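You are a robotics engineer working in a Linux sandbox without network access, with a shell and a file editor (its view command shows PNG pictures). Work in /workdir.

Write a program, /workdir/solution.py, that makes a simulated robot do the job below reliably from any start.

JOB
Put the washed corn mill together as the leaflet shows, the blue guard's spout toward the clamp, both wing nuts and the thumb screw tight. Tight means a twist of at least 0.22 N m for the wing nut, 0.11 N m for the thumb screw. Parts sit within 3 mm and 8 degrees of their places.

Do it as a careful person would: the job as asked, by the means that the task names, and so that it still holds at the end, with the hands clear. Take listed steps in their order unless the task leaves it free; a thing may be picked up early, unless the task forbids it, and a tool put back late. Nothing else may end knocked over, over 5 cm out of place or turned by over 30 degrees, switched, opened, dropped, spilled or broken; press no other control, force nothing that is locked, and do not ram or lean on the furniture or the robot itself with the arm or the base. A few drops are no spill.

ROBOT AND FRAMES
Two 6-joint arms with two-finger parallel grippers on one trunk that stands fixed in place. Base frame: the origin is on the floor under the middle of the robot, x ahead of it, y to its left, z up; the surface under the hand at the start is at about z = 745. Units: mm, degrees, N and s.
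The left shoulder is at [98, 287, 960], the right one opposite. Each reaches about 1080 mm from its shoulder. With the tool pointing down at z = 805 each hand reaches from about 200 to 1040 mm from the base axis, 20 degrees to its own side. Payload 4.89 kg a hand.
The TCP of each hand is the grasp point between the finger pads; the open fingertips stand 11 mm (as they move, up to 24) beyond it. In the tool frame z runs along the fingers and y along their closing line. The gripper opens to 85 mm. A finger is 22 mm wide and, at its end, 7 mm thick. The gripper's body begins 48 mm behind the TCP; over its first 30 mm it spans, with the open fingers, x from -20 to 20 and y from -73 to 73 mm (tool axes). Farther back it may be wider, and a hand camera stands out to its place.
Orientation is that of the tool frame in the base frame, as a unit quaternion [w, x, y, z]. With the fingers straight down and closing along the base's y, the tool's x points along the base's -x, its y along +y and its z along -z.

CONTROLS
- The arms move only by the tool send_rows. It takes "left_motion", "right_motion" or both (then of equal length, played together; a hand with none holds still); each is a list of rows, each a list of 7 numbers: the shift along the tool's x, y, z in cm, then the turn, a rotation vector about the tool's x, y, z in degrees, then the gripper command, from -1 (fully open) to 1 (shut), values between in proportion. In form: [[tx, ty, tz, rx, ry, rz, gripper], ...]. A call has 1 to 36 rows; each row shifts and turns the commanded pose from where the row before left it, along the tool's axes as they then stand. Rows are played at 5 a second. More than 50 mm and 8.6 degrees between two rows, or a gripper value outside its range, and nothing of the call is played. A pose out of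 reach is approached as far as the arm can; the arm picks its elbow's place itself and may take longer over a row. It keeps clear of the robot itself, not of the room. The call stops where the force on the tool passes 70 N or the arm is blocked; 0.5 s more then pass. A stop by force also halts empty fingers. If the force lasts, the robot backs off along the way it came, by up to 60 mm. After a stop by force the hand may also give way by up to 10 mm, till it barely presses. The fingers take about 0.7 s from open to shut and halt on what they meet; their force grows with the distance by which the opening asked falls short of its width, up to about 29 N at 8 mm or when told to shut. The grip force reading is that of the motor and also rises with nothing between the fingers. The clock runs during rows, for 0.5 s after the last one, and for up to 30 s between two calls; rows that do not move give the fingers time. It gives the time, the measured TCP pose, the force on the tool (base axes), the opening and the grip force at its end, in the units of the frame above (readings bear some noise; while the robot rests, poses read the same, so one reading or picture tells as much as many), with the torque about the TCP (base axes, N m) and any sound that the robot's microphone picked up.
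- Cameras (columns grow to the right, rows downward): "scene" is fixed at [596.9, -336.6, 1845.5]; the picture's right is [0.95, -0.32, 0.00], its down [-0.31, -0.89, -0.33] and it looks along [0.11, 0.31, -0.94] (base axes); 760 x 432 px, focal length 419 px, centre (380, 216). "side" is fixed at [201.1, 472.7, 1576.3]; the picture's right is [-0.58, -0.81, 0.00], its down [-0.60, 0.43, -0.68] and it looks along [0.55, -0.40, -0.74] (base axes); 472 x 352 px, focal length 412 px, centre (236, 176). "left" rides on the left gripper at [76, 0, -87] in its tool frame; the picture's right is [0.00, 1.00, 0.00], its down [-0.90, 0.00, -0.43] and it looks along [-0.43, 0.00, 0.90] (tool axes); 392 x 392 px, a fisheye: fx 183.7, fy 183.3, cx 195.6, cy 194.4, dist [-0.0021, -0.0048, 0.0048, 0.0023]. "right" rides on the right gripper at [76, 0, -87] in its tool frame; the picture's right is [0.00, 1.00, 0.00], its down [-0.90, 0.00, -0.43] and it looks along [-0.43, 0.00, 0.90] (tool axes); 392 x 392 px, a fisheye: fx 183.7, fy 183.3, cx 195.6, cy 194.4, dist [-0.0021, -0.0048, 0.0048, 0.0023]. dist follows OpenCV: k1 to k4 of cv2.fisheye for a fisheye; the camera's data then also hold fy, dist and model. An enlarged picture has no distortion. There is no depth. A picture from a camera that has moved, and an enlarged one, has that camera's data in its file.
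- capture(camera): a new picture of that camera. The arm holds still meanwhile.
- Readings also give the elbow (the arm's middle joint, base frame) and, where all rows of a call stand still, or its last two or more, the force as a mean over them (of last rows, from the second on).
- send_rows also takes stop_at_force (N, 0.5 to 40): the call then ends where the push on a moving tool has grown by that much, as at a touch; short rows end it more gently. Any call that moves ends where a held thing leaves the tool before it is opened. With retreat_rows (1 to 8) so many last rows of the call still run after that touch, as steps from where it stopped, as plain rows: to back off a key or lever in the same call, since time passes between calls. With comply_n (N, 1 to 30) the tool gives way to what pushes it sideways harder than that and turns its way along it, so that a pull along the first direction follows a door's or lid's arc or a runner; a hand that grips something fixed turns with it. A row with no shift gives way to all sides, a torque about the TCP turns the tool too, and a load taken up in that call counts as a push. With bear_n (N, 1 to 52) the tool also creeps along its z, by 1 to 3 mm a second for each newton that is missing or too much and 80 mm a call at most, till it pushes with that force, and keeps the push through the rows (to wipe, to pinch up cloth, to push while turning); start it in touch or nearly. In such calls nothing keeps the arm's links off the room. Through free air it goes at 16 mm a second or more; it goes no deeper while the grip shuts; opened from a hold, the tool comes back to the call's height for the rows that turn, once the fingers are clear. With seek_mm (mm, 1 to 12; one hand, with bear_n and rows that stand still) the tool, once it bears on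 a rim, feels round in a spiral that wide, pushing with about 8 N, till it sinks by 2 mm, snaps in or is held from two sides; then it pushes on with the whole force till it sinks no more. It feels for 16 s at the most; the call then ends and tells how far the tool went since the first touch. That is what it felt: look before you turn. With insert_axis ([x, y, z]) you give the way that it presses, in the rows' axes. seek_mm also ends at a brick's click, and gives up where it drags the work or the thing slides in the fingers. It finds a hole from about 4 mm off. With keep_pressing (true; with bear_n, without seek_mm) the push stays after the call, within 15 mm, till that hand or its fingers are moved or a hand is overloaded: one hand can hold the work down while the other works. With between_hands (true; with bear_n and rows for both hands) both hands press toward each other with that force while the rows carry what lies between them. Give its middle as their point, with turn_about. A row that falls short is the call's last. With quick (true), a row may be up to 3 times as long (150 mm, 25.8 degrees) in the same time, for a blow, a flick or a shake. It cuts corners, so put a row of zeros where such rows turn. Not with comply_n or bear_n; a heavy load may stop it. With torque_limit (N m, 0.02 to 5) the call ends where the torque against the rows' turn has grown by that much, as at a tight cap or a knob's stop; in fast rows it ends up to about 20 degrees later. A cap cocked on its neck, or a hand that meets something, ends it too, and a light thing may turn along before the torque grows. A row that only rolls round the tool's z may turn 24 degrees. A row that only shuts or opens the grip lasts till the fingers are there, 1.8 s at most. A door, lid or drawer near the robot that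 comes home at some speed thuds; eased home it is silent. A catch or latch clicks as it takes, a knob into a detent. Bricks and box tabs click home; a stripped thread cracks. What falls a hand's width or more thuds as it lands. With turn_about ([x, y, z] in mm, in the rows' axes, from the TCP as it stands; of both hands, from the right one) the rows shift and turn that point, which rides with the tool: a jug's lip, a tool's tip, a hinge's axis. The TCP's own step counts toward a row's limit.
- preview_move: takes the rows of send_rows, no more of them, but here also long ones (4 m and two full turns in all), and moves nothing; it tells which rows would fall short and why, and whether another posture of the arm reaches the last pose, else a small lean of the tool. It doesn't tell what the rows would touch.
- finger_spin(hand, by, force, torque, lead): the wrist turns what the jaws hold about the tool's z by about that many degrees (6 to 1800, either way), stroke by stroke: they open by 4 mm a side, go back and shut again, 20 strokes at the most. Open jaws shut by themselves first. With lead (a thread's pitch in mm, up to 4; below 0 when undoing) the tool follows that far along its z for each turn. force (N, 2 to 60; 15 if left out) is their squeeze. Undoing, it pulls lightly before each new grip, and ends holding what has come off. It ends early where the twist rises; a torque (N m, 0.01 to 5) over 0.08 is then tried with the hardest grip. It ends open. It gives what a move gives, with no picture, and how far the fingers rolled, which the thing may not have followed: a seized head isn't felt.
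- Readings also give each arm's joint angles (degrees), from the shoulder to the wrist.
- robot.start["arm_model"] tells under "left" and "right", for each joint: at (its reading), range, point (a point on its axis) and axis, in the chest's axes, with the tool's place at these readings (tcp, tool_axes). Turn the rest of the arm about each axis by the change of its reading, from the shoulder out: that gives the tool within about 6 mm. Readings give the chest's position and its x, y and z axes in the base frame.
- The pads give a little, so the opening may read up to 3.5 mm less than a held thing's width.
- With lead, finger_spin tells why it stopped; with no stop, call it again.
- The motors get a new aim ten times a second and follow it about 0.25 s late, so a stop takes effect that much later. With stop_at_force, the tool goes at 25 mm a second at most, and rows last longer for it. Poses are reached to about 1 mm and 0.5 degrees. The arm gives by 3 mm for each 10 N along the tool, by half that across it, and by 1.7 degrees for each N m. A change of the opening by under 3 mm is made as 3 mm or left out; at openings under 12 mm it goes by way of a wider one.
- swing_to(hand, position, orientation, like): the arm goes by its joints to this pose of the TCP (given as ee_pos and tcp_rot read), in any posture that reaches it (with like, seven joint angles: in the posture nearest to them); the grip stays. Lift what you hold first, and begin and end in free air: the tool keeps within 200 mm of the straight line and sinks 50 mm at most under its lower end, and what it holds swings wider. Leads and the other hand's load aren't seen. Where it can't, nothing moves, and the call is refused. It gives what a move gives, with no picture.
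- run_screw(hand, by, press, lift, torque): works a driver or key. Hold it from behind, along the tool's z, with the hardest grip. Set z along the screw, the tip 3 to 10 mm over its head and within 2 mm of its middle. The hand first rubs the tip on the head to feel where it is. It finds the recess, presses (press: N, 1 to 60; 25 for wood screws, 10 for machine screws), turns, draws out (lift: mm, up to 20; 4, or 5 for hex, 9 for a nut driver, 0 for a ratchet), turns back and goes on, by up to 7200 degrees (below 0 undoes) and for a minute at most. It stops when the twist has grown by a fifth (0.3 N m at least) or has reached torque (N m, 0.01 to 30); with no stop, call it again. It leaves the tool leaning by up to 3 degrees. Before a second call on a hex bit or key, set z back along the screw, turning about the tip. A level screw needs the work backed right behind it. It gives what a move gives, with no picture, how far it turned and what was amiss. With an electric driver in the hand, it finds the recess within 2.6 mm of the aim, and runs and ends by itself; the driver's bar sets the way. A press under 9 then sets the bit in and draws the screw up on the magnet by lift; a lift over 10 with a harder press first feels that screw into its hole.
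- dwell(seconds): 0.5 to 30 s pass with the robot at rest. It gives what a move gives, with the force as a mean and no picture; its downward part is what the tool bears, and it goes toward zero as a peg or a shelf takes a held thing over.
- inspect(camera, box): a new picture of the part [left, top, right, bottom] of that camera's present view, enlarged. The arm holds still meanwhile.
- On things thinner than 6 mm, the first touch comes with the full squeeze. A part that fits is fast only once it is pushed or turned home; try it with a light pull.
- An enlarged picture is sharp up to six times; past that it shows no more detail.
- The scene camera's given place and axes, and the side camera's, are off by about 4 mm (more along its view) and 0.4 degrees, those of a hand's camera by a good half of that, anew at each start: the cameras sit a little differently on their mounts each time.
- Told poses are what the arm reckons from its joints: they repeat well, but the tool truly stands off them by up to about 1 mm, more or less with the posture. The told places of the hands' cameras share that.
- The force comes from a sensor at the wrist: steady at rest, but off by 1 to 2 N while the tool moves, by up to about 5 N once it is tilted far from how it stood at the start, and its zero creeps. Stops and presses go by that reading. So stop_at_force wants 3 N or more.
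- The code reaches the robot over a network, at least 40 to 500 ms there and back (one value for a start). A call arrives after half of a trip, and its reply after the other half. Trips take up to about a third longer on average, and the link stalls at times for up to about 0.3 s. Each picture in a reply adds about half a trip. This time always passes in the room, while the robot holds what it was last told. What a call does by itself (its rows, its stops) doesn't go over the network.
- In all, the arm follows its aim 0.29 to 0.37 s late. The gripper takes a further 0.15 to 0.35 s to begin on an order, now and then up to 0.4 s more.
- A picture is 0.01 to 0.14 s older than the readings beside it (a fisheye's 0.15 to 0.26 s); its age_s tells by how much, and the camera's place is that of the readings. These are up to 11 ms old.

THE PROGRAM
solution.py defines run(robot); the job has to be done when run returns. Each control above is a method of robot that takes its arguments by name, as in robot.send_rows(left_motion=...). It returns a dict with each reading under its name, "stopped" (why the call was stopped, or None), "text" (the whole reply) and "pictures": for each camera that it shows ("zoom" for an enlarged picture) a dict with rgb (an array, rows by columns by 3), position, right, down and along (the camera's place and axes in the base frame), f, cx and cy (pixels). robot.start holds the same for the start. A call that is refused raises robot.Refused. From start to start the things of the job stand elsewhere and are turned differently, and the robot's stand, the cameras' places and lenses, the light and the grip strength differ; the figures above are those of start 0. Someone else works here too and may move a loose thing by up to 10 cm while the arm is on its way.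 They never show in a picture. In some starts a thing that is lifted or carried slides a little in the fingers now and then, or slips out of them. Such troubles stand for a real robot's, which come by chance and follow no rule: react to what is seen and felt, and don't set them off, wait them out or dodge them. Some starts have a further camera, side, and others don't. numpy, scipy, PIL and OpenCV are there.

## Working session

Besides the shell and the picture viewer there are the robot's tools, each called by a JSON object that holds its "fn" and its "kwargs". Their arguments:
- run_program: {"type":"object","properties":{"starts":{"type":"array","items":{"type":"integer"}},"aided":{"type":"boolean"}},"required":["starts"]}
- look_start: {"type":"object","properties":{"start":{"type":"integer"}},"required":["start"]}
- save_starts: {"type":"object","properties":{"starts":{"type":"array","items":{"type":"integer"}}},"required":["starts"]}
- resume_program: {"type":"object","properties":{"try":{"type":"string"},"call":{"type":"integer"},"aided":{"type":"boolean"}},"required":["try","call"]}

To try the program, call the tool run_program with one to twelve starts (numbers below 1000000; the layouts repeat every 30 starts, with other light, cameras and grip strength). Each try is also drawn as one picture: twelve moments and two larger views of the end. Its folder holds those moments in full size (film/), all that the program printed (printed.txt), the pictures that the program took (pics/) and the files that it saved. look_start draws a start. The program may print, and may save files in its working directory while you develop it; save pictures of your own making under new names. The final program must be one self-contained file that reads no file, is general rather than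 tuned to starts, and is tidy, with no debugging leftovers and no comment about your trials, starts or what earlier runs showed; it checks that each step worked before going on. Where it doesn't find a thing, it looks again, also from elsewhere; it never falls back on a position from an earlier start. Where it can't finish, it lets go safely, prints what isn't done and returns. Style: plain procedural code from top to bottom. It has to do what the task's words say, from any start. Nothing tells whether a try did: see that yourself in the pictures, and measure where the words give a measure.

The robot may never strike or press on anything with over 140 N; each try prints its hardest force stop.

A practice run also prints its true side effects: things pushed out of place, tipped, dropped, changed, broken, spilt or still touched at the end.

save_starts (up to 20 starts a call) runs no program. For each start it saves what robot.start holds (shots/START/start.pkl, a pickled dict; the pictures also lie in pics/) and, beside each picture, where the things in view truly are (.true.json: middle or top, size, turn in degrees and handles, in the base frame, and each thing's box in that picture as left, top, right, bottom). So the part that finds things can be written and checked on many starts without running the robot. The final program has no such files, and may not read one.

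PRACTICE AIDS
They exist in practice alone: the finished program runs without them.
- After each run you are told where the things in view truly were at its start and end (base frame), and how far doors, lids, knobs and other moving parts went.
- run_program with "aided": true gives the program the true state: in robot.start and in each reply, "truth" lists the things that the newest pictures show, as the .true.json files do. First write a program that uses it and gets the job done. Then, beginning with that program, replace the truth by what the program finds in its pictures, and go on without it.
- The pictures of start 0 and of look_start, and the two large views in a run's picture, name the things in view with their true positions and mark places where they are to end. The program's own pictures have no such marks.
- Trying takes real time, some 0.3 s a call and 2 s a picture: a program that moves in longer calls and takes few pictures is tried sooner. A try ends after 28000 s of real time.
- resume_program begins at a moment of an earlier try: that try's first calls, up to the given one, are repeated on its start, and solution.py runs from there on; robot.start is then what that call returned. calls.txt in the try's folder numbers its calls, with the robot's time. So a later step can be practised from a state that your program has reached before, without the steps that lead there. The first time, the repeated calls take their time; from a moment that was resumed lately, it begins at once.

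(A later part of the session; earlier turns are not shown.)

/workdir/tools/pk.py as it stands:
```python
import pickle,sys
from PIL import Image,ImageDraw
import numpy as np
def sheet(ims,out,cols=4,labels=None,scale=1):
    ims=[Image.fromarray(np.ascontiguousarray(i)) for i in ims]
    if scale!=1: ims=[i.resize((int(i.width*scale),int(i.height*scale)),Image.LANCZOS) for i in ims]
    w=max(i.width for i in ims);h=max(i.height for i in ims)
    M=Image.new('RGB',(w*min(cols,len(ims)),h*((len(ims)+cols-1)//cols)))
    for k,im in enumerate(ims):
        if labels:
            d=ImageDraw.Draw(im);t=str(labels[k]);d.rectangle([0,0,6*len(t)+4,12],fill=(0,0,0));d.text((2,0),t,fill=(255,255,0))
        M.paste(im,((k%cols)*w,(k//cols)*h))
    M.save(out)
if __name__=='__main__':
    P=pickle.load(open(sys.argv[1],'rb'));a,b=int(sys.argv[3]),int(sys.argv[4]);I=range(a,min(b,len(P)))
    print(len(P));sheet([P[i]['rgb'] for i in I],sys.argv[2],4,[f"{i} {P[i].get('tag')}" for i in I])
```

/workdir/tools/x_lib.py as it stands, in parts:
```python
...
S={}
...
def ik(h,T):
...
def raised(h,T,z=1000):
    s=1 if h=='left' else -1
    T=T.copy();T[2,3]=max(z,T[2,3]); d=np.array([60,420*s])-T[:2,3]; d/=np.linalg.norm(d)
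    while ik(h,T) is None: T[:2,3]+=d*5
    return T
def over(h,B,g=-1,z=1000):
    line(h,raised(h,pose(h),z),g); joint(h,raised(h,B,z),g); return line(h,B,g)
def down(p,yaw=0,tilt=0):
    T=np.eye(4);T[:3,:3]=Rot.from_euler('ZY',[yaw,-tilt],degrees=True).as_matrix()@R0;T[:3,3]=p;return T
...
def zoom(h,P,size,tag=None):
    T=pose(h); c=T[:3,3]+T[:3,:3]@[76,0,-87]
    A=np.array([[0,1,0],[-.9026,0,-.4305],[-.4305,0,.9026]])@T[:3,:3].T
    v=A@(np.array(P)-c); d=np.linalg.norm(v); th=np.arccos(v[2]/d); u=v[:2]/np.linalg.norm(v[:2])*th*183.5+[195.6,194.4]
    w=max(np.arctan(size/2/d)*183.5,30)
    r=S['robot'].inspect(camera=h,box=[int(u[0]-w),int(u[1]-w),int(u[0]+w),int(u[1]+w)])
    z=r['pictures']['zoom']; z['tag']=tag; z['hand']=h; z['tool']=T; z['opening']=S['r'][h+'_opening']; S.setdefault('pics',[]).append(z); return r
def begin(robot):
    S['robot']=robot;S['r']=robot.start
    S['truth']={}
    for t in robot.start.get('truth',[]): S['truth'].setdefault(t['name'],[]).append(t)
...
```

View /workdir/tmp/a.png

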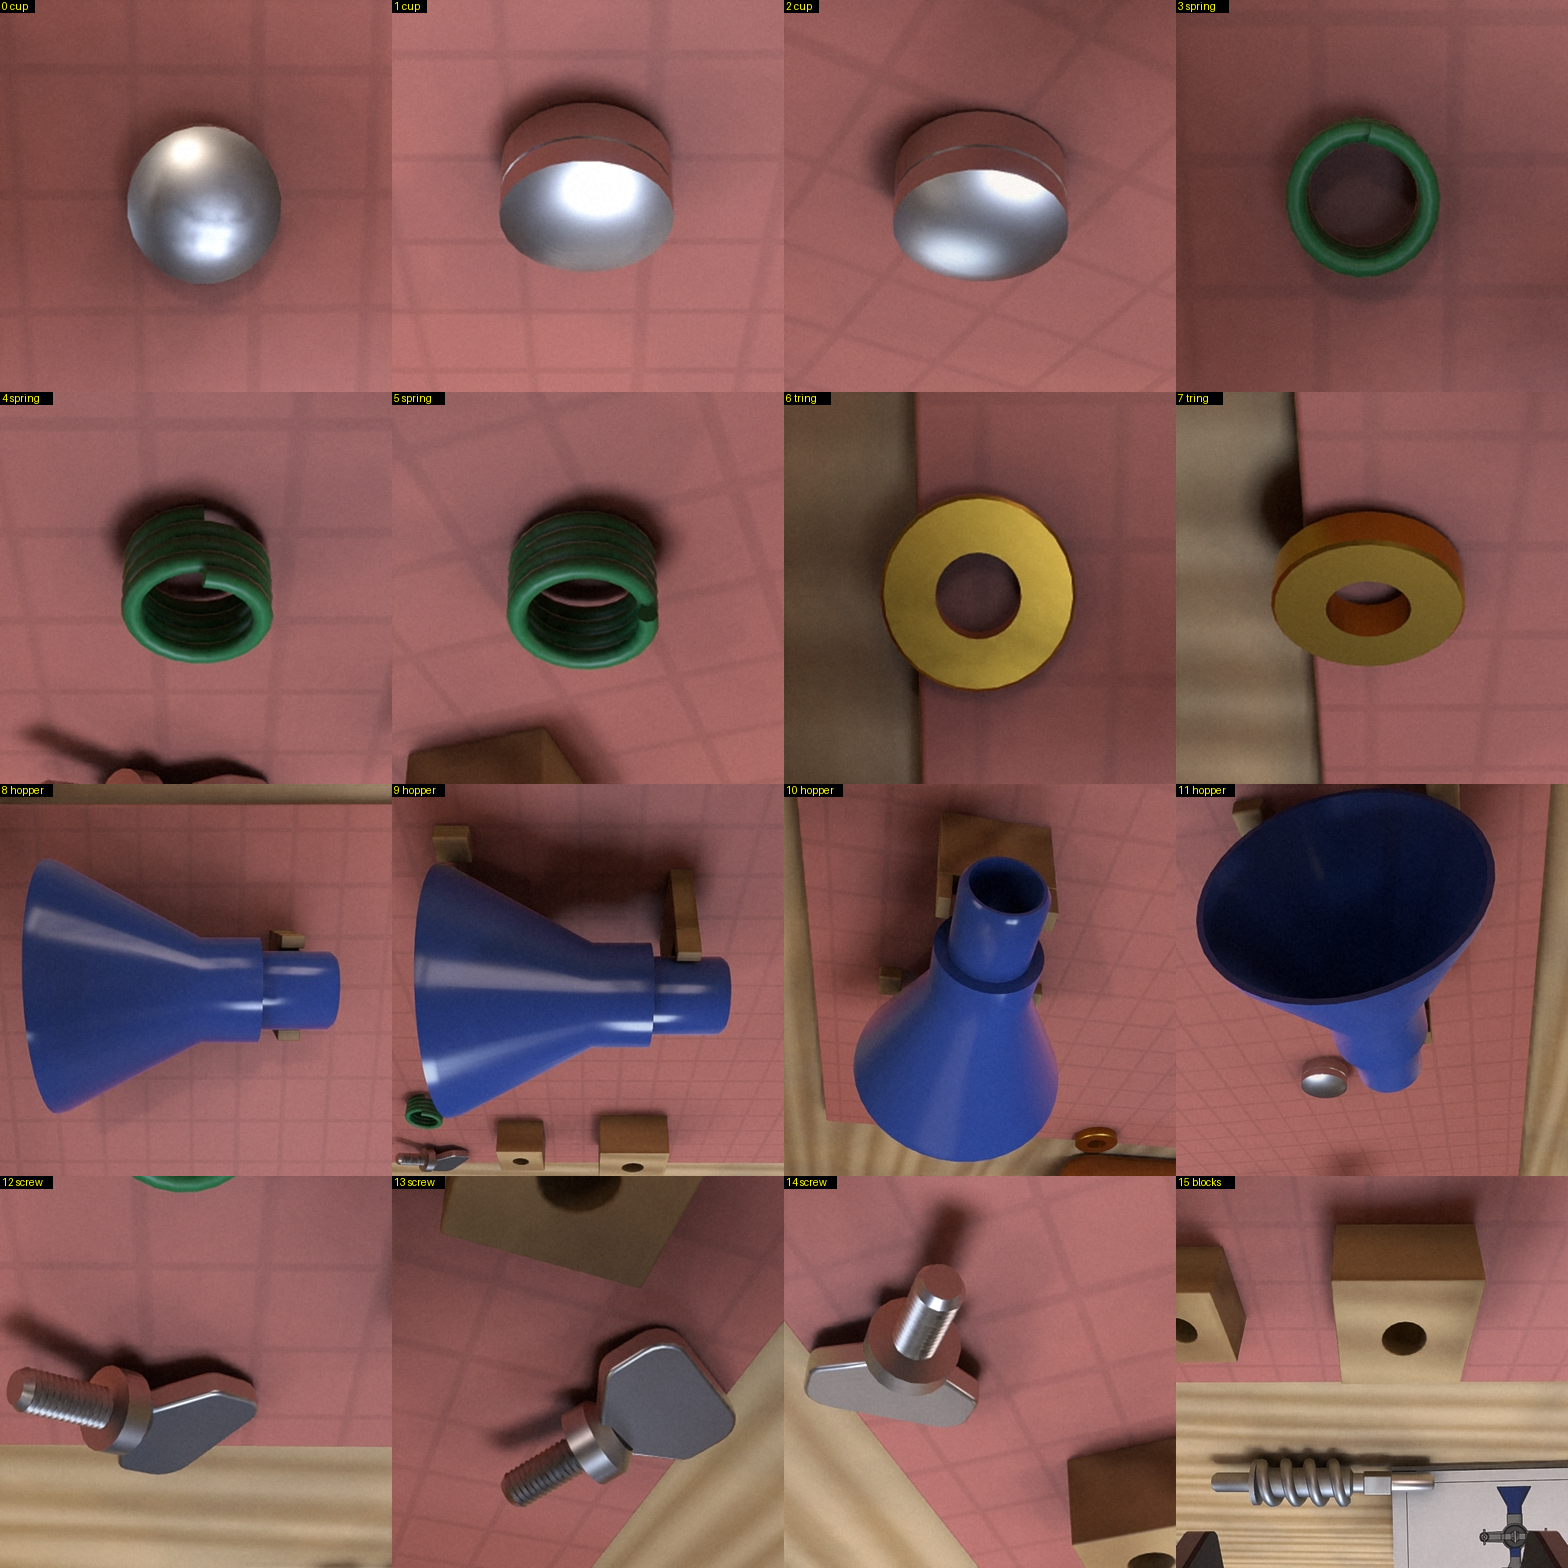

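View /workdir/tmp/b.png

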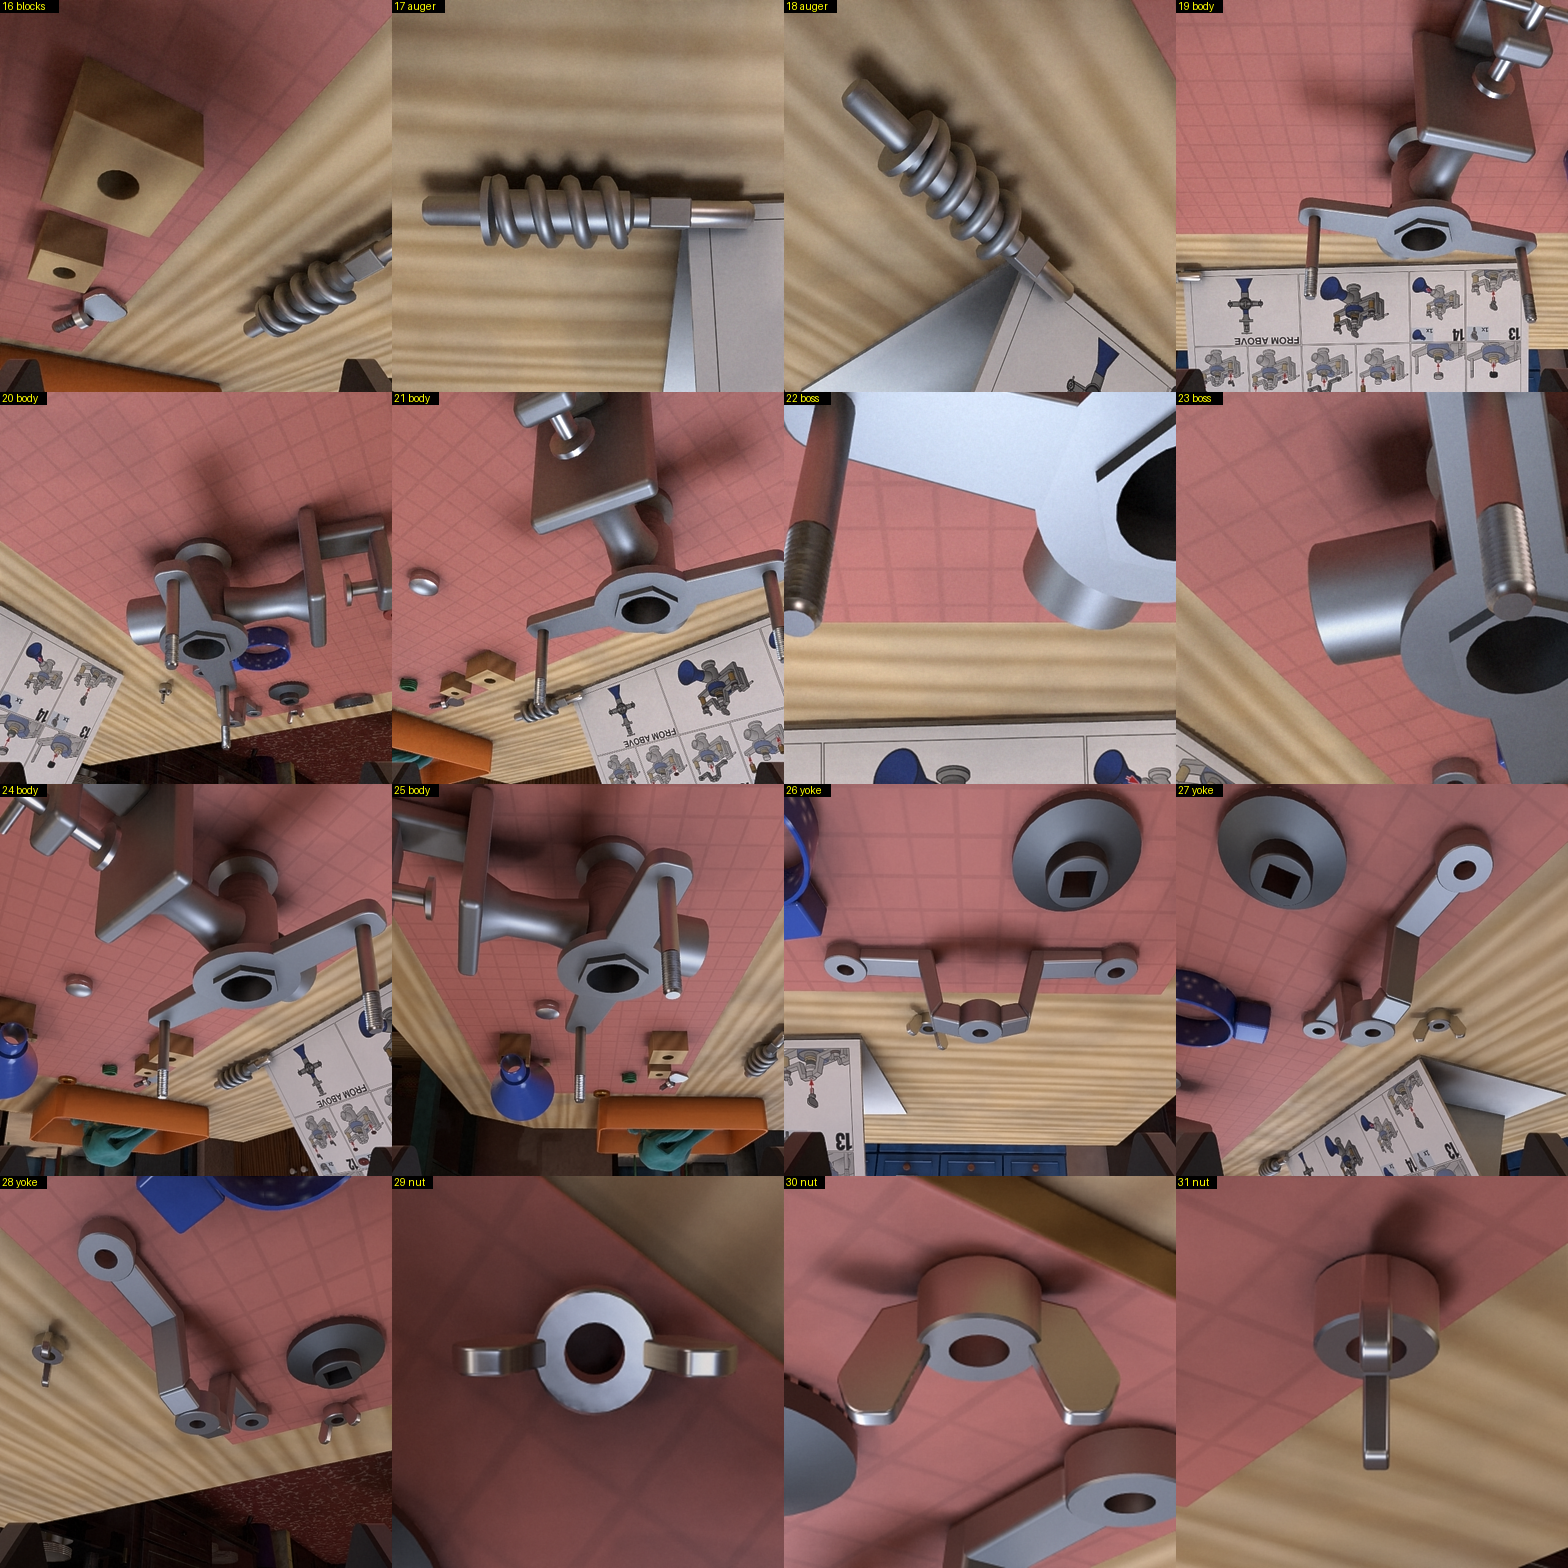

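View /workdir/tmp/c.png

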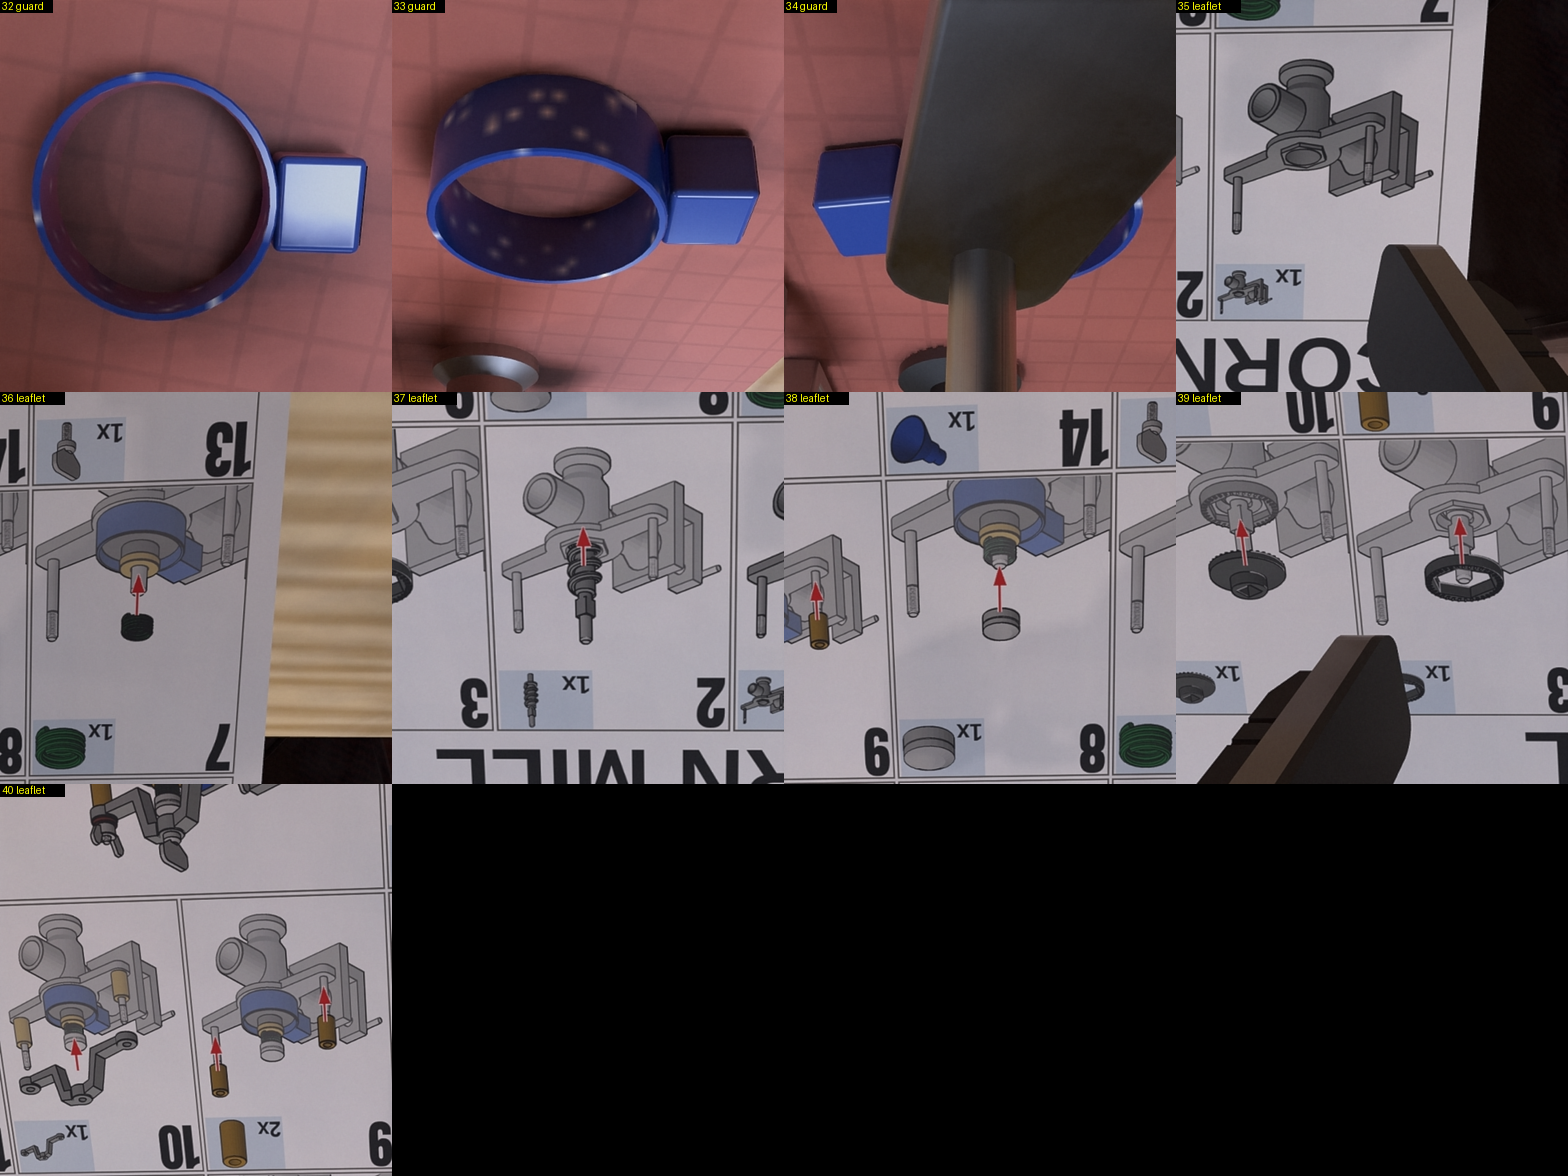

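```bash
cd /workdir; mkdir -p src; cat > src/10_geom.py <<'EOF'
import cv2
import numpy as np
from scipy import ndimage
from scipy.spatial.transform import Rotation

# ---------------------------------------------------------------- poses

X, Y, Z = np.eye(3)


def unit(v):
    return v / np.maximum(np.linalg.norm(v, axis=-1, keepdims=True), 1e-9)


def pose(at=(0, 0, 0), rot=np.eye(3)):
    """4x4 poses from places and rotation matrices (single or stacked)."""
    at, rot = np.asarray(at, float), np.asarray(rot, float)
    T = np.zeros(np.broadcast_shapes(at.shape[:-1], rot.shape[:-2]) + (4, 4))
    T[..., :3, :3], T[..., :3, 3], T[..., 3, 3] = rot, at, 1
    return T


def shift(x=0.0, y=0.0, z=0.0):
    return pose((x, y, z))


def spin(vector):
    """Pose that turns by a rotation vector in radians."""
    vector = np.asarray(vector, float)
    rot = Rotation.from_rotvec(vector.reshape(-1, 3)).as_matrix()
    return pose(rot=rot.reshape(vector.shape[:-1] + (3, 3)))


def turn(axis, degrees):
    return spin(np.radians(np.asarray(degrees, float))[..., None] * axis)


def inv(T):
    back = np.swapaxes(T[..., :3, :3], -1, -2)
    return pose(-(back @ T[..., :3, 3:])[..., 0], back)


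def carry(T, points):
    """Points moved by a pose, or by each of a stack of poses."""
    points = np.asarray(points, float)
    place = T[..., None, :3, 3] if points.ndim > 1 else T[..., :3, 3]
    return points @ np.swapaxes(T[..., :3, :3], -1, -2) + place


def about(point, T):
    """The turn T, made about a point."""
    return pose(point) @ T @ pose(-np.asarray(point))


def swing(a, b):
    """The smallest turn that takes direction a to direction b."""
    axis = np.cross(a, b)
    if np.linalg.norm(axis) < 1e-6:
        axis = np.cross(a, X if abs(a[0]) < 0.9 else Y)
    return spin(unit(axis) * np.arccos(np.clip(unit(a) @ unit(b), -1, 1)))


def angle(a, b):
    return np.degrees(np.arccos(np.clip(np.sum(unit(a) * unit(b), -1), -1, 1)))


def heading(v):
    return np.degrees(np.arctan2(v[..., 1], v[..., 0]))


def wrap(degrees, period=360):
    return (degrees + period / 2) % period - period / 2


def rotvec(T):
    return Rotation.from_matrix(T[..., :3, :3]).as_rotvec()


# ---------------------------------------------------------------- solids


def lathe(profile, frame=np.eye(4)):
    """Rings of a turned solid. A profile point is (radius, z) or (half flats, z, sides)."""
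    a = np.radians(np.arange(48) * 7.5)
    rings = []
    for r, z, *sides in profile:
        if sides:
            r = r / np.cos(wrap(a, 2 * np.pi / sides[0]))
        rings.append(np.stack([r * np.cos(a), r * np.sin(a), np.full(48, float(z))], 1))
    return carry(frame, np.array(rings))


def rod(r, z0, z1, frame=np.eye(4), bore=0.0):
    return lathe([(bore, z0), (r, z0), (r, z1), (bore, z1)], frame)


def slab(outline, z0, z1, frame=np.eye(4)):
    """Rings of a convex outline drawn out from z0 to z1."""
    outline = np.array(outline, float)
    middle = np.broadcast_to(outline.mean(0), outline.shape)
    rings = [np.c_[xy, np.full(len(xy), float(z))]
             for xy, z in ((middle, z0), (outline, z0), (outline, z1), (middle, z1))]
    return carry(frame, np.array(rings))


def box(x0, x1, y0, y1, z0, z1, frame=np.eye(4)):
    return slab([(x0, y0), (x1, y0), (x1, y1), (x0, y1)], z0, z1, frame)


def coil(r, wire, z0, z1, turns, start=0.0):
    """Rings of a wire wound round the z axis."""
    t = np.linspace(0, 1, int(abs(turns) * 24) + 1)
    a, b = np.radians(start + 360 * turns * t)[:, None], np.radians(np.arange(18) * 20)
    size = np.where((t > 0) & (t < 1), wire, 0)[:, None]
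    radius = r + size * np.cos(b)
    return np.stack([radius * np.cos(a), radius * np.sin(a),
                     (z0 + (z1 - z0) * t)[:, None] + size * np.sin(b)], -1)


def thin(points, cell):
    """One point of each occupied cell of a grid."""
    key = np.floor(points / cell).astype(np.int64) @ [1, 4096, 4096 ** 2]
    return points[np.unique(key, return_index=True)[1]]


def skin_of(solids, step):
    """Points on the surfaces of solids, about a step apart."""
    points = []
    for rings in solids:
        for a, b in zip(rings, np.roll(rings, -1, 0)):
            a2, b2 = np.roll(a, -1, 0), np.roll(b, -1, 0)
            n = [int(np.linalg.norm(d, axis=-1).max() / step * 1.3) + 2
                 for d in (b - a, np.r_[a2 - a, b2 - b])]
            u = np.linspace(0, 1, n[0])[:, None, None, None]
            v = np.linspace(0, 1, n[1])[:, None, None]
            points.append(((a + (a2 - a) * v) * (1 - u) + (b + (b2 - b) * v) * u).reshape(-1, 3))
    return thin(np.concatenate(points), step)


def make_model(solids, step):
    """Surface points, and points along all mesh edges with the normals to both sides."""
    edges = []
    for v in solids:
        up, on = np.roll(v, -1, 0), np.roll(v, -1, 1)
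        area = np.cross(on - up, np.roll(up, -1, 1) - v)
        area *= np.sign(np.sum(area * (v - v.mean((0, 1)))))
        normal = unit(area) * (np.linalg.norm(area, axis=-1, keepdims=True) > 1e-6)
        edges += [np.stack([v, end, normal, np.roll(normal, 1, k)], -2).reshape(-1, 4, 3)
                  for k, end in ((0, on), (1, up))]
    a, b, n1, n2 = np.concatenate(edges).transpose(1, 0, 2)
    bend = angle(n1, n2)
    real = (bend > 2) & (np.linalg.norm(n1, axis=1) * np.linalg.norm(n2, axis=1) > 0.5)
    length = np.linalg.norm(b - a, axis=1) * real
    total = np.cumsum(length)
    s = np.arange(0.6 * step, total[-1], 1.2 * step)
    k = np.searchsorted(total, s)
    skin = skin_of(solids, 0.7 * step)
    middle = (skin.min(0) + skin.max(0)) / 2
    return dict(at=b[k] + unit(a - b)[k] * (total[k] - s)[:, None], along=unit(b - a)[k],
                n1=n1[k], n2=n2[k], sharp=bend[k] > 28, step=step, skin=skin, middle=middle,
                radius=np.linalg.norm(skin - middle, axis=1).max())
EOF
cat > src/30_fit.py <<'EOF'


# ---------------------------------------------------------------- fitting models to pictures


def camera_of(view):
    """Pose of a picture's camera, with the mount's measured correction."""
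    return view["told"] @ STATE["mount"][view["camera"]]


def make_view(picture, camera):
    rot = np.array([picture["right"], picture["down"], picture["along"]], float).T
    told = pose(picture["position"], Rotation.from_matrix(rot).as_matrix())
    tone = cv2.GaussianBlur(np.log(picture["rgb"].astype(np.float32) + 25), (0, 0), 0.8)
    return dict(camera=camera, told=told, f=picture["f"], c=np.array([picture["cx"], picture["cy"]]) - 0.5,
                rgb=picture["rgb"], tone=tone, cover=np.zeros((0, 3)))


def project(view, points):
    local = carry(inv(camera_of(view)), points)
    return local[..., :2] / np.maximum(local[..., 2:], 1) * view["f"] + view["c"]


def in_picture(view, pixels, margin=3):
    size = np.array(view["rgb"].shape[1::-1])
    return np.all((pixels > margin) & (pixels < size - 1 - margin), -1)


def unhidden(points, blockers, eye, target, cell):
    """Which points the eye sees past the blockers (surface points less than a cell apart)."""
    frame = inv(pose(eye) @ swing(Z, target - eye))
    scale = np.linalg.norm(target - eye) / cell
    p, b = carry(frame, points), carry(frame, blockers)
    b = b[b[:, 2] > 5]
    spot = p[:, :2] / p[:, 2:] * scale
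    low = spot.min(0) - 2
    spot = (spot - low).astype(int)
    cells = np.floor(b[:, :2] / b[:, 2:] * scale - low).astype(int)
    depth = np.full(np.minimum(spot.max(0) + 3, 1500), 1e6, np.float32)
    inside = np.all((cells >= 0) & (cells < depth.shape), 1)
    np.minimum.at(depth, tuple(cells[inside].T), b[inside, 2].astype(np.float32))
    depth = cv2.dilate(depth, np.ones((3, 3)))
    return p[:, 2] < depth[tuple(np.minimum(spot, np.array(depth.shape) - 1).T)] + 1.2 * cell


def outline(model, eye):
    """Indices of the model's edge points that an eye at this place in its frame sees."""
    ray = eye - model["at"]
    front1, front2 = (np.einsum("ij,ij->i", ray, model[n]) > 0 for n in ("n1", "n2"))
    k = np.flatnonzero(np.where(model["sharp"], front1 | front2, front1 != front2))
    k = k[np.abs(np.sum(unit(ray[k]) * model["along"][k], 1)) < 0.94]
    return k[unhidden(model["at"][k], model["skin"], eye, model["middle"], model["step"])]


def seen_edges(model, T, view):
    """The part's edge points that fall in a picture and that nothing known covers."""
    eye = camera_of(view)[:3, 3]
    k = outline(model, carry(inv(T), eye))
    k = k[in_picture(view, project(view, carry(T, model["at"][k])))]
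    if len(k) and len(view["cover"]):
        k = k[unhidden(carry(T, model["at"][k]), view["cover"], eye, carry(T, model["middle"]), 2.0)]
    return k


def edge_offsets(model, T, view, k, reach):
    """For each edge point: how far (mm) the best picture edge lies to its side, and how clear it is."""
    points = carry(T, model["at"][k])
    ray = points - camera_of(view)[:3, 3]
    along = model["along"][k] @ T[:3, :3].T
    side = unit(np.cross(along, ray))
    pixel = project(view, points)
    tangent = unit(project(view, points + 0.1 * along) - pixel)
    normal = tangent[:, ::-1] * [-1, 1]
    gain = np.sum((project(view, points + 0.1 * side) - pixel) * normal, 1) / 0.1
    n = int(np.clip(2 * reach * np.median(np.abs(gain)), 3, 40)) + 2
    steps = np.arange(-n, n + 1)
    grid = pixel[:, None] + steps[:, None] * normal[:, None]
    lines = [cv2.remap(view["tone"], (grid + d * tangent[:, None]).astype(np.float32), None,
                       cv2.INTER_LINEAR, borderMode=cv2.BORDER_REPLICATE) for d in (-2.5, 0, 2.5)]
    line = sum(lines) / 3
    slope = np.linalg.norm(line[:, 2:] - line[:, :-2], axis=-1)
    slant = np.linalg.norm(lines[2] - lines[0], axis=-1)[:, 2:-2] * 0.4
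    before, here, after = slope[:, :-2], slope[:, 1:-1], slope[:, 2:]
    clear = np.clip((here - 1.5 * slant - 0.03) / 0.09, 0, 1) * ((here >= before) & (here > after))
    exact = steps[2:-2] + np.clip(0.5 * (before - after) / np.minimum(before - 2 * here + after, -1e-6), -1, 1)
    offset = exact / gain[:, None]
    spread = np.maximum(reach, 1.0 / np.abs(gain))[:, None]
    merit = clear * np.exp(-0.5 * (offset / spread) ** 2)
    best = np.arange(len(k)), np.argmax(merit * (1 + np.minimum(here, 0.5)), 1)
    return points, side, offset[best], merit[best]


def agreement(model, T, views, reach=0.3):
    """Length (mm) of the part's edges that the pictures confirm, and its share of those in view."""
    found = total = 0
    for view in views:
        k = seen_edges(model, T, view)
        if len(k):
            found += edge_offsets(model, T, view, k, reach)[3].sum()
            total += len(k)
    return found * 1.2 * model["step"], found / max(total, 1)


def refine(model, T, views, reaches=(2, 1.4, 1, 0.7, 0.5, 0.4, 0.3), free=np.eye(6), stiff=0.05):
    """Moves a part till its edges lie on those of the pictures.

    free: columns are the allowed motions (shift, then turn about its middle) in base axes."""
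    for round_, reach in enumerate(reaches):
        if round_ % 3 == 0:
            seen = [seen_edges(model, T, view) for view in views]
        middle = carry(T, model["middle"])
        rows, gaps, weights = [np.zeros((0, 6))], [[]], [[]]
        for view, k in zip(views, seen):
            if len(k):
                points, side, offset, merit = edge_offsets(model, T, view, k, reach)
                rows.append(np.c_[side, np.cross(points - middle, side) / model["radius"]])
                gaps.append(offset)
                weights.append(merit ** 0.5)
        J, gap, weight = np.concatenate(rows) @ free, np.concatenate(gaps), np.concatenate(weights)
        w = weight
        for _ in range(4):
            move = np.linalg.solve(J.T @ (J * w[:, None]) + stiff * np.eye(J.shape[1]), J.T @ (w * gap))
            w = weight / (1 + ((gap - J @ move) / (0.5 * reach)) ** 2)
        move = free @ move
        T = pose(move[:3]) @ about(middle, spin(move[3:] / model["radius"])) @ T
    return T
EOF
cat > tools/dev.py <<'EOF'
import sys,pickle,json,glob,time
sys.path.insert(0,'/workdir/tools')
from pk import sheet
def load(*names):
    g={}
    for n in names: exec(compile(open(f'/workdir/src/{n}').read(),n,'exec'),g)
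    return g
import numpy as np, cv2
from PIL import Image
def pic_file(f):
    p=json.load(open(f.replace('.png','.json')));p['rgb']=np.array(Image.open(f).convert('RGB'));return p
def draw(g,model,T,view,im=None,scale=2,reach=.3):
    if im is None: im=cv2.resize(view['rgb'],None,fx=scale,fy=scale,interpolation=cv2.INTER_CUBIC)
    k=g['seen_edges'](model,T,view)
    if len(k):
        P,_,_,m=g['edge_offsets'](model,T,view,k,reach)
        for p,mm in zip((g['project'](view,P)+.5)*scale-.5,m):
            cv2.circle(im,(int(round(p[0]*16)),int(round(p[1]*16))),int(10*scale),(0,255,0) if mm>.4 else (0,255,255),-1,cv2.LINE_AA,4)
    return im
EOF
cat > tools/x_lib2.py <<'EOF'
def run(robot):
    begin(robot)
    T=S['truth']
    b=T['mill body'][0]; a=np.radians(b['yaw']); ex=np.array([np.cos(a),np.sin(a),0]); ey=np.array([-ex[1],ex[0],0]); c=np.array(b['centre']); ax=c+50*ex
    print(b)
    for h,park,azs in (('right',[500,500,1050],(0,45,90,130,-45)),('left',[500,-500,1050],(-130,-90,-45,0,45))):
        over('left' if h=='right' else 'right',down(park),z=1050)
        for az,sl in [(azs[1],5),(azs[2],12)]+[(a,52) for a in azs]:
            V=view(c,340,az,sl,10); q=ik(h,V)
            if q is None or abs(q[5])>2.9: print('skip',h,az,sl); continue
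            over(h,V,z=1020)
            zoom(h,c,270,'body'); zoom(h,ax+[0,0,0],120,'boss'); zoom(h,ax+78*ey+[0,0,40],90,'stud'); zoom(h,c-60*ex-[0,0,20],140,'clamp')
        line(h,raised(h,pose(h),1050))
    over('left',down([500,500,1050]),z=1050)
    h='right'
    for n,s in (('auger',160),('thrust cup',45)):
        P=T[n][0]['centre']
        for az,sl in ((0,25),(0,45),(-40,45),(40,45),(90,30),(-90,30)):
            V=view(P,290,az,sl,10); q=ik(h,V)
            if q is None or abs(q[5])>2.9: print('skip',n,az,sl); continue
            over(h,V,z=1020); zoom(h,P,s,n)
    end()
EOF
cat tools/x_lib.py tools/x_lib2.py > solution.py
```

```text
(no output)
```

{"fn": "run_program", "kwargs": {"starts": [2,16,5], "aided": true}}

```text
start 2: the program ran to its end; ended at 137 s after 107 calls; force stops 0; side effects: none; picture: runs/005_start2/film.png
truly, at the start (base frame, mm): mill body middle [864.0, -167.0, 826.0], turned 177.0 degrees; auger middle [718.0, -208.0, 768.0], turned -17.0 degrees; ring burr middle [861.0, 235.0, 758.0], turned 134.0 degrees; hub burr middle [670.0, 320.0, 763.0], turned 173.0 degrees; meal guard middle [851.0, 74.0, 765.0], turned 12.0 degrees; thrust ring middle [868.0, -509.0, 757.0], turned 39.0 degrees; mill spring middle [784.0, -501.0, 761.0], turned 20.0 degrees; thrust cup middle [1005.0, -394.0, 751.0], turned 129.0 degrees; mill yoke middle [959.0, 258.0, 779.0], turned -18.0 degrees; spacer sleeve middle [668.0, 249.0, 769.0], turned -159.0 degrees; fibre washer middle [705.0, 180.0, 766.0], turned -90.0 degrees; spacer sleeve middle [796.0, 349.0, 760.0], turned -11.0 degrees; fibre washer middle [705.0, 120.0, 766.0], turned -90.0 degrees; mill hopper middle [730.0, -329.0, 796.0], turned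 90.0 degrees; wing nut middle [743.0, 234.0, 764.0], turned 16.0 degrees; wing nut middle [816.0, 164.0, 764.0], turned 178.0 degrees
truly, at the end (base frame, mm): mill body middle [864.0, -167.0, 826.0], turned 177.0 degrees; auger middle [718.0, -208.0, 768.0], turned -17.0 degrees; ring burr middle [861.0, 235.0, 758.0], turned 134.0 degrees; hub burr middle [670.0, 320.0, 763.0], turned 173.0 degrees; meal guard middle [851.0, 74.0, 765.0], turned 12.0 degrees; thrust ring middle [868.0, -509.0, 757.0], turned 39.0 degrees; mill spring middle [784.0, -501.0, 761.0], turned 20.0 degrees; thrust cup middle [1005.0, -394.0, 751.0], turned 129.0 degrees; mill yoke middle [959.0, 258.0, 779.0], turned -18.0 degrees; spacer sleeve middle [668.0, 249.0, 769.0], turned -159.0 degrees; fibre washer middle [705.0, 180.0, 766.0], turned -90.0 degrees; spacer sleeve middle [796.0, 349.0, 760.0], turned -11.0 degrees; fibre washer middle [705.0, 120.0, 766.0], turned -90.0 degrees; mill hopper middle [730.0, -329.0, 796.0], turned 90.0 degrees; wing nut middle [743.0, 234.0, 764.0], turned 16.0 degrees; wing nut middle [816.0, 164.0, 764.0], turned 178.0 degrees
{'name': 'mill body', 'centre': [864.0, -167.0, 826.0], 'size': [212.0, 178.0, 144.0], 'yaw': 177.0, 'tilt': 0, 'foot_top_z': [754.0, 898.0]}
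skip right 45 5
skip right 130 52
skip left -90 5
skip left -45 12
skip left -130 52
52.9 left at [ 864.   -12.5 1016.4] err [-0.  -0.6 -3.6] [ 0.25  0.15 -0.05] None F [0.5, 1.7, -0.1] [-0.23, 0.04, -0.04] open 85.1 0.1
skip left 45 52
74.9 left at [ 500.4  499.8 1046.8] err [ 0.4 -0.2 -3.2] [-0.23 -0.46  0.11] None F [-0.3, 0.2, -0.2] [-0.03, -0.02, 0.01] open 85.1 0.1
skip thrust cup 90 30
skip thrust cup -90 30

start 16: the program ran to its end; ended at 138 s after 122 calls; force stops 0; side effects: none; picture: runs/005_start16/film.png
truly, at the start (base frame, mm): mill body middle [795.0, -13.0, 826.0], turned -178.0 degrees; auger middle [844.0, -190.0, 769.0], turned 160.0 degrees; ring burr middle [798.0, 368.0, 758.0], turned 54.0 degrees; hub burr middle [785.0, 260.0, 763.0], turned -90.0 degrees; meal guard middle [841.0, 136.0, 765.0], turned -159.0 degrees; thrust ring middle [768.0, -450.0, 757.0], turned -149.0 degrees; mill spring middle [856.0, -422.0, 761.0], turned -164.0 degrees; thrust cup middle [770.0, -175.0, 760.0], turned -34.0 degrees; mill yoke middle [947.0, 347.0, 779.0], turned -149.0 degrees; spacer sleeve middle [735.0, 289.0, 769.0], turned -1.0 degrees; fibre washer middle [705.0, 230.0, 766.0], turned -90.0 degrees; spacer sleeve middle [725.0, 388.0, 769.0], turned -163.0 degrees; fibre washer middle [705.0, 170.0, 766.0], turned -90.0 degrees; mill hopper middle [730.0, -279.0, 796.0], turned 90.0 degrees; wing nut middle [863.0, 335.0, 764.0], turned -90.0 degrees; wing nut middle [863.0, 250.0, 764.0], turned -90.0 degrees
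truly, at the end (base frame, mm): mill body middle [795.0, -13.0, 826.0], turned -178.0 degrees; auger middle [844.0, -190.0, 769.0], turned 160.0 degrees; ring burr middle [798.0, 368.0, 758.0], turned 54.0 degrees; hub burr middle [785.0, 260.0, 763.0], turned -90.0 degrees; meal guard middle [841.0, 136.0, 765.0], turned -159.0 degrees; thrust ring middle [768.0, -450.0, 757.0], turned -149.0 degrees; mill spring middle [856.0, -422.0, 761.0], turned -164.0 degrees; thrust cup middle [770.0, -175.0, 760.0], turned -34.0 degrees; mill yoke middle [947.0, 347.0, 779.0], turned -149.0 degrees; spacer sleeve middle [735.0, 289.0, 769.0], turned -1.0 degrees; fibre washer middle [705.0, 230.0, 766.0], turned -90.0 degrees; spacer sleeve middle [725.0, 388.0, 769.0], turned -163.0 degrees; fibre washer middle [705.0, 170.0, 766.0], turned -90.0 degrees; mill hopper middle [730.0, -279.0, 796.0], turned 90.0 degrees; wing nut middle [863.0, 335.0, 764.0], turned -90.0 degrees; wing nut middle [863.0, 250.0, 764.0], turned -90.0 degrees
{'name': 'mill body', 'centre': [795.0, -13.0, 826.0], 'size': [212.0, 178.0, 144.0], 'yaw': -178.0, 'tilt': 0, 'foot_top_z': [754.0, 898.0]}
skip right 45 5
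skip right 130 52
skip left -90 5
skip left -45 12
skip left -130 52
73.4 right at [ 811.9 -192.8 1019.5] err [ 1.1 -2.8 -0.5] [ 0.12 -0.14 -0.1 ] None F [-0.5, 0.5, -0.1] [-0.06, -0.07, -0.01] open 85.2 0.1

start 5: the program ran to its end; ended at 114 s after 117 calls; force stops 0; side effects: none; picture: runs/005_start5/film.png
truly, at the start (base frame, mm): mill body middle [757.0, -101.0, 826.0], turned 57.0 degrees; auger middle [975.0, -378.0, 812.0], turned 90.0 degrees; ring burr middle [678.0, 316.0, 758.0], turned -155.0 degrees; hub burr middle [770.0, 282.0, 763.0], turned 119.0 degrees; meal guard middle [795.0, 115.0, 765.0], turned 180.0 degrees; thrust ring middle [785.0, -476.0, 757.0], turned 121.0 degrees; mill spring middle [917.0, -504.0, 761.0], turned -36.0 degrees; thrust cup middle [939.0, -243.0, 760.0], turned 30.0 degrees; mill yoke middle [955.0, 235.0, 779.0], turned 32.0 degrees; spacer sleeve middle [639.0, 235.0, 753.0], turned 90.0 degrees; fibre washer middle [705.0, 180.0, 766.0], turned -90.0 degrees; spacer sleeve middle [849.0, 223.0, 769.0], turned -87.0 degrees; fibre washer middle [705.0, 120.0, 766.0], turned -90.0 degrees; mill hopper middle [730.0, -329.0, 796.0], turned 90.0 degrees; wing nut middle [852.0, 303.0, 764.0], turned -67.0 degrees; wing nut middle [882.0, 105.0, 764.0], turned 45.0 degrees
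truly, at the end (base frame, mm): mill body middle [757.0, -101.0, 826.0], turned 57.0 degrees; auger middle [975.0, -378.0, 812.0], turned 90.0 degrees; ring burr middle [678.0, 316.0, 758.0], turned -155.0 degrees; hub burr middle [770.0, 282.0, 763.0], turned 119.0 degrees; meal guard middle [795.0, 115.0, 765.0], turned 180.0 degrees; thrust ring middle [785.0, -476.0, 757.0], turned 121.0 degrees; mill spring middle [917.0, -504.0, 761.0], turned -36.0 degrees; thrust cup middle [939.0, -243.0, 760.0], turned 30.0 degrees; mill yoke middle [955.0, 235.0, 779.0], turned 32.0 degrees; spacer sleeve middle [639.0, 235.0, 753.0], turned 90.0 degrees; fibre washer middle [705.0, 180.0, 766.0], turned -90.0 degrees; spacer sleeve middle [849.0, 223.0, 769.0], turned -87.0 degrees; fibre washer middle [705.0, 120.0, 766.0], turned -90.0 degrees; mill hopper middle [730.0, -329.0, 796.0], turned 90.0 degrees; wing nut middle [852.0, 303.0, 764.0], turned -67.0 degrees; wing nut middle [882.0, 105.0, 764.0], turned 45.0 degrees
{'name': 'mill body', 'centre': [757.0, -101.0, 826.0], 'size': [212.0, 178.0, 144.0], 'yaw': 57.0, 'tilt': 0, 'foot_top_z': [754.0, 898.0]}
skip right 130 52
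skip left -90 5
skip left -45 12
skip left -130 52
skip auger 90 30
skip auger -90 30
skip thrust cup -90 30
```

```bash
cd /workdir; cat > tmp/v.py <<'EOF'
from dev import *
P=pickle.load(open('runs/005_start16/pics.pkl','rb'));Q=pickle.load(open('runs/005_start2/pics.pkl','rb'))
print([(i,p['tag']) for i,p in enumerate(P)]); print([(i,p['tag']) for i,p in enumerate(Q) if p['tag'] in('auger','thrust cup')])
L=[(i,p) for i,p in enumerate(P) if p['tag']=='body'][:4]+[(i,p) for i,p in enumerate(P) if p['tag']=='clamp'][2:6]+[(i,p) for i,p in enumerate(P) if p['tag']=='boss'][:4]+[(i,p) for i,p in enumerate(Q) if p['tag']=='thrust cup'][:2]+[(i,p) for i,p in enumerate(P) if p['tag']=='auger'][:2]
sheet([p['rgb'] for i,p in L],'tmp/a.png',4,[i for i,p in L])
EOF
export PYTHONPATH=tools; python3 tmp/v.py
```

```text
Traceback (most recent call last):
  File "/workdir/tmp/v.py", line 1, in <module>
    from dev import *
  File "/workdir/tools/dev.py", line 8, in <module>
    import numpy as np, cv2
ModuleNotFoundError: No module named 'cv2'
```

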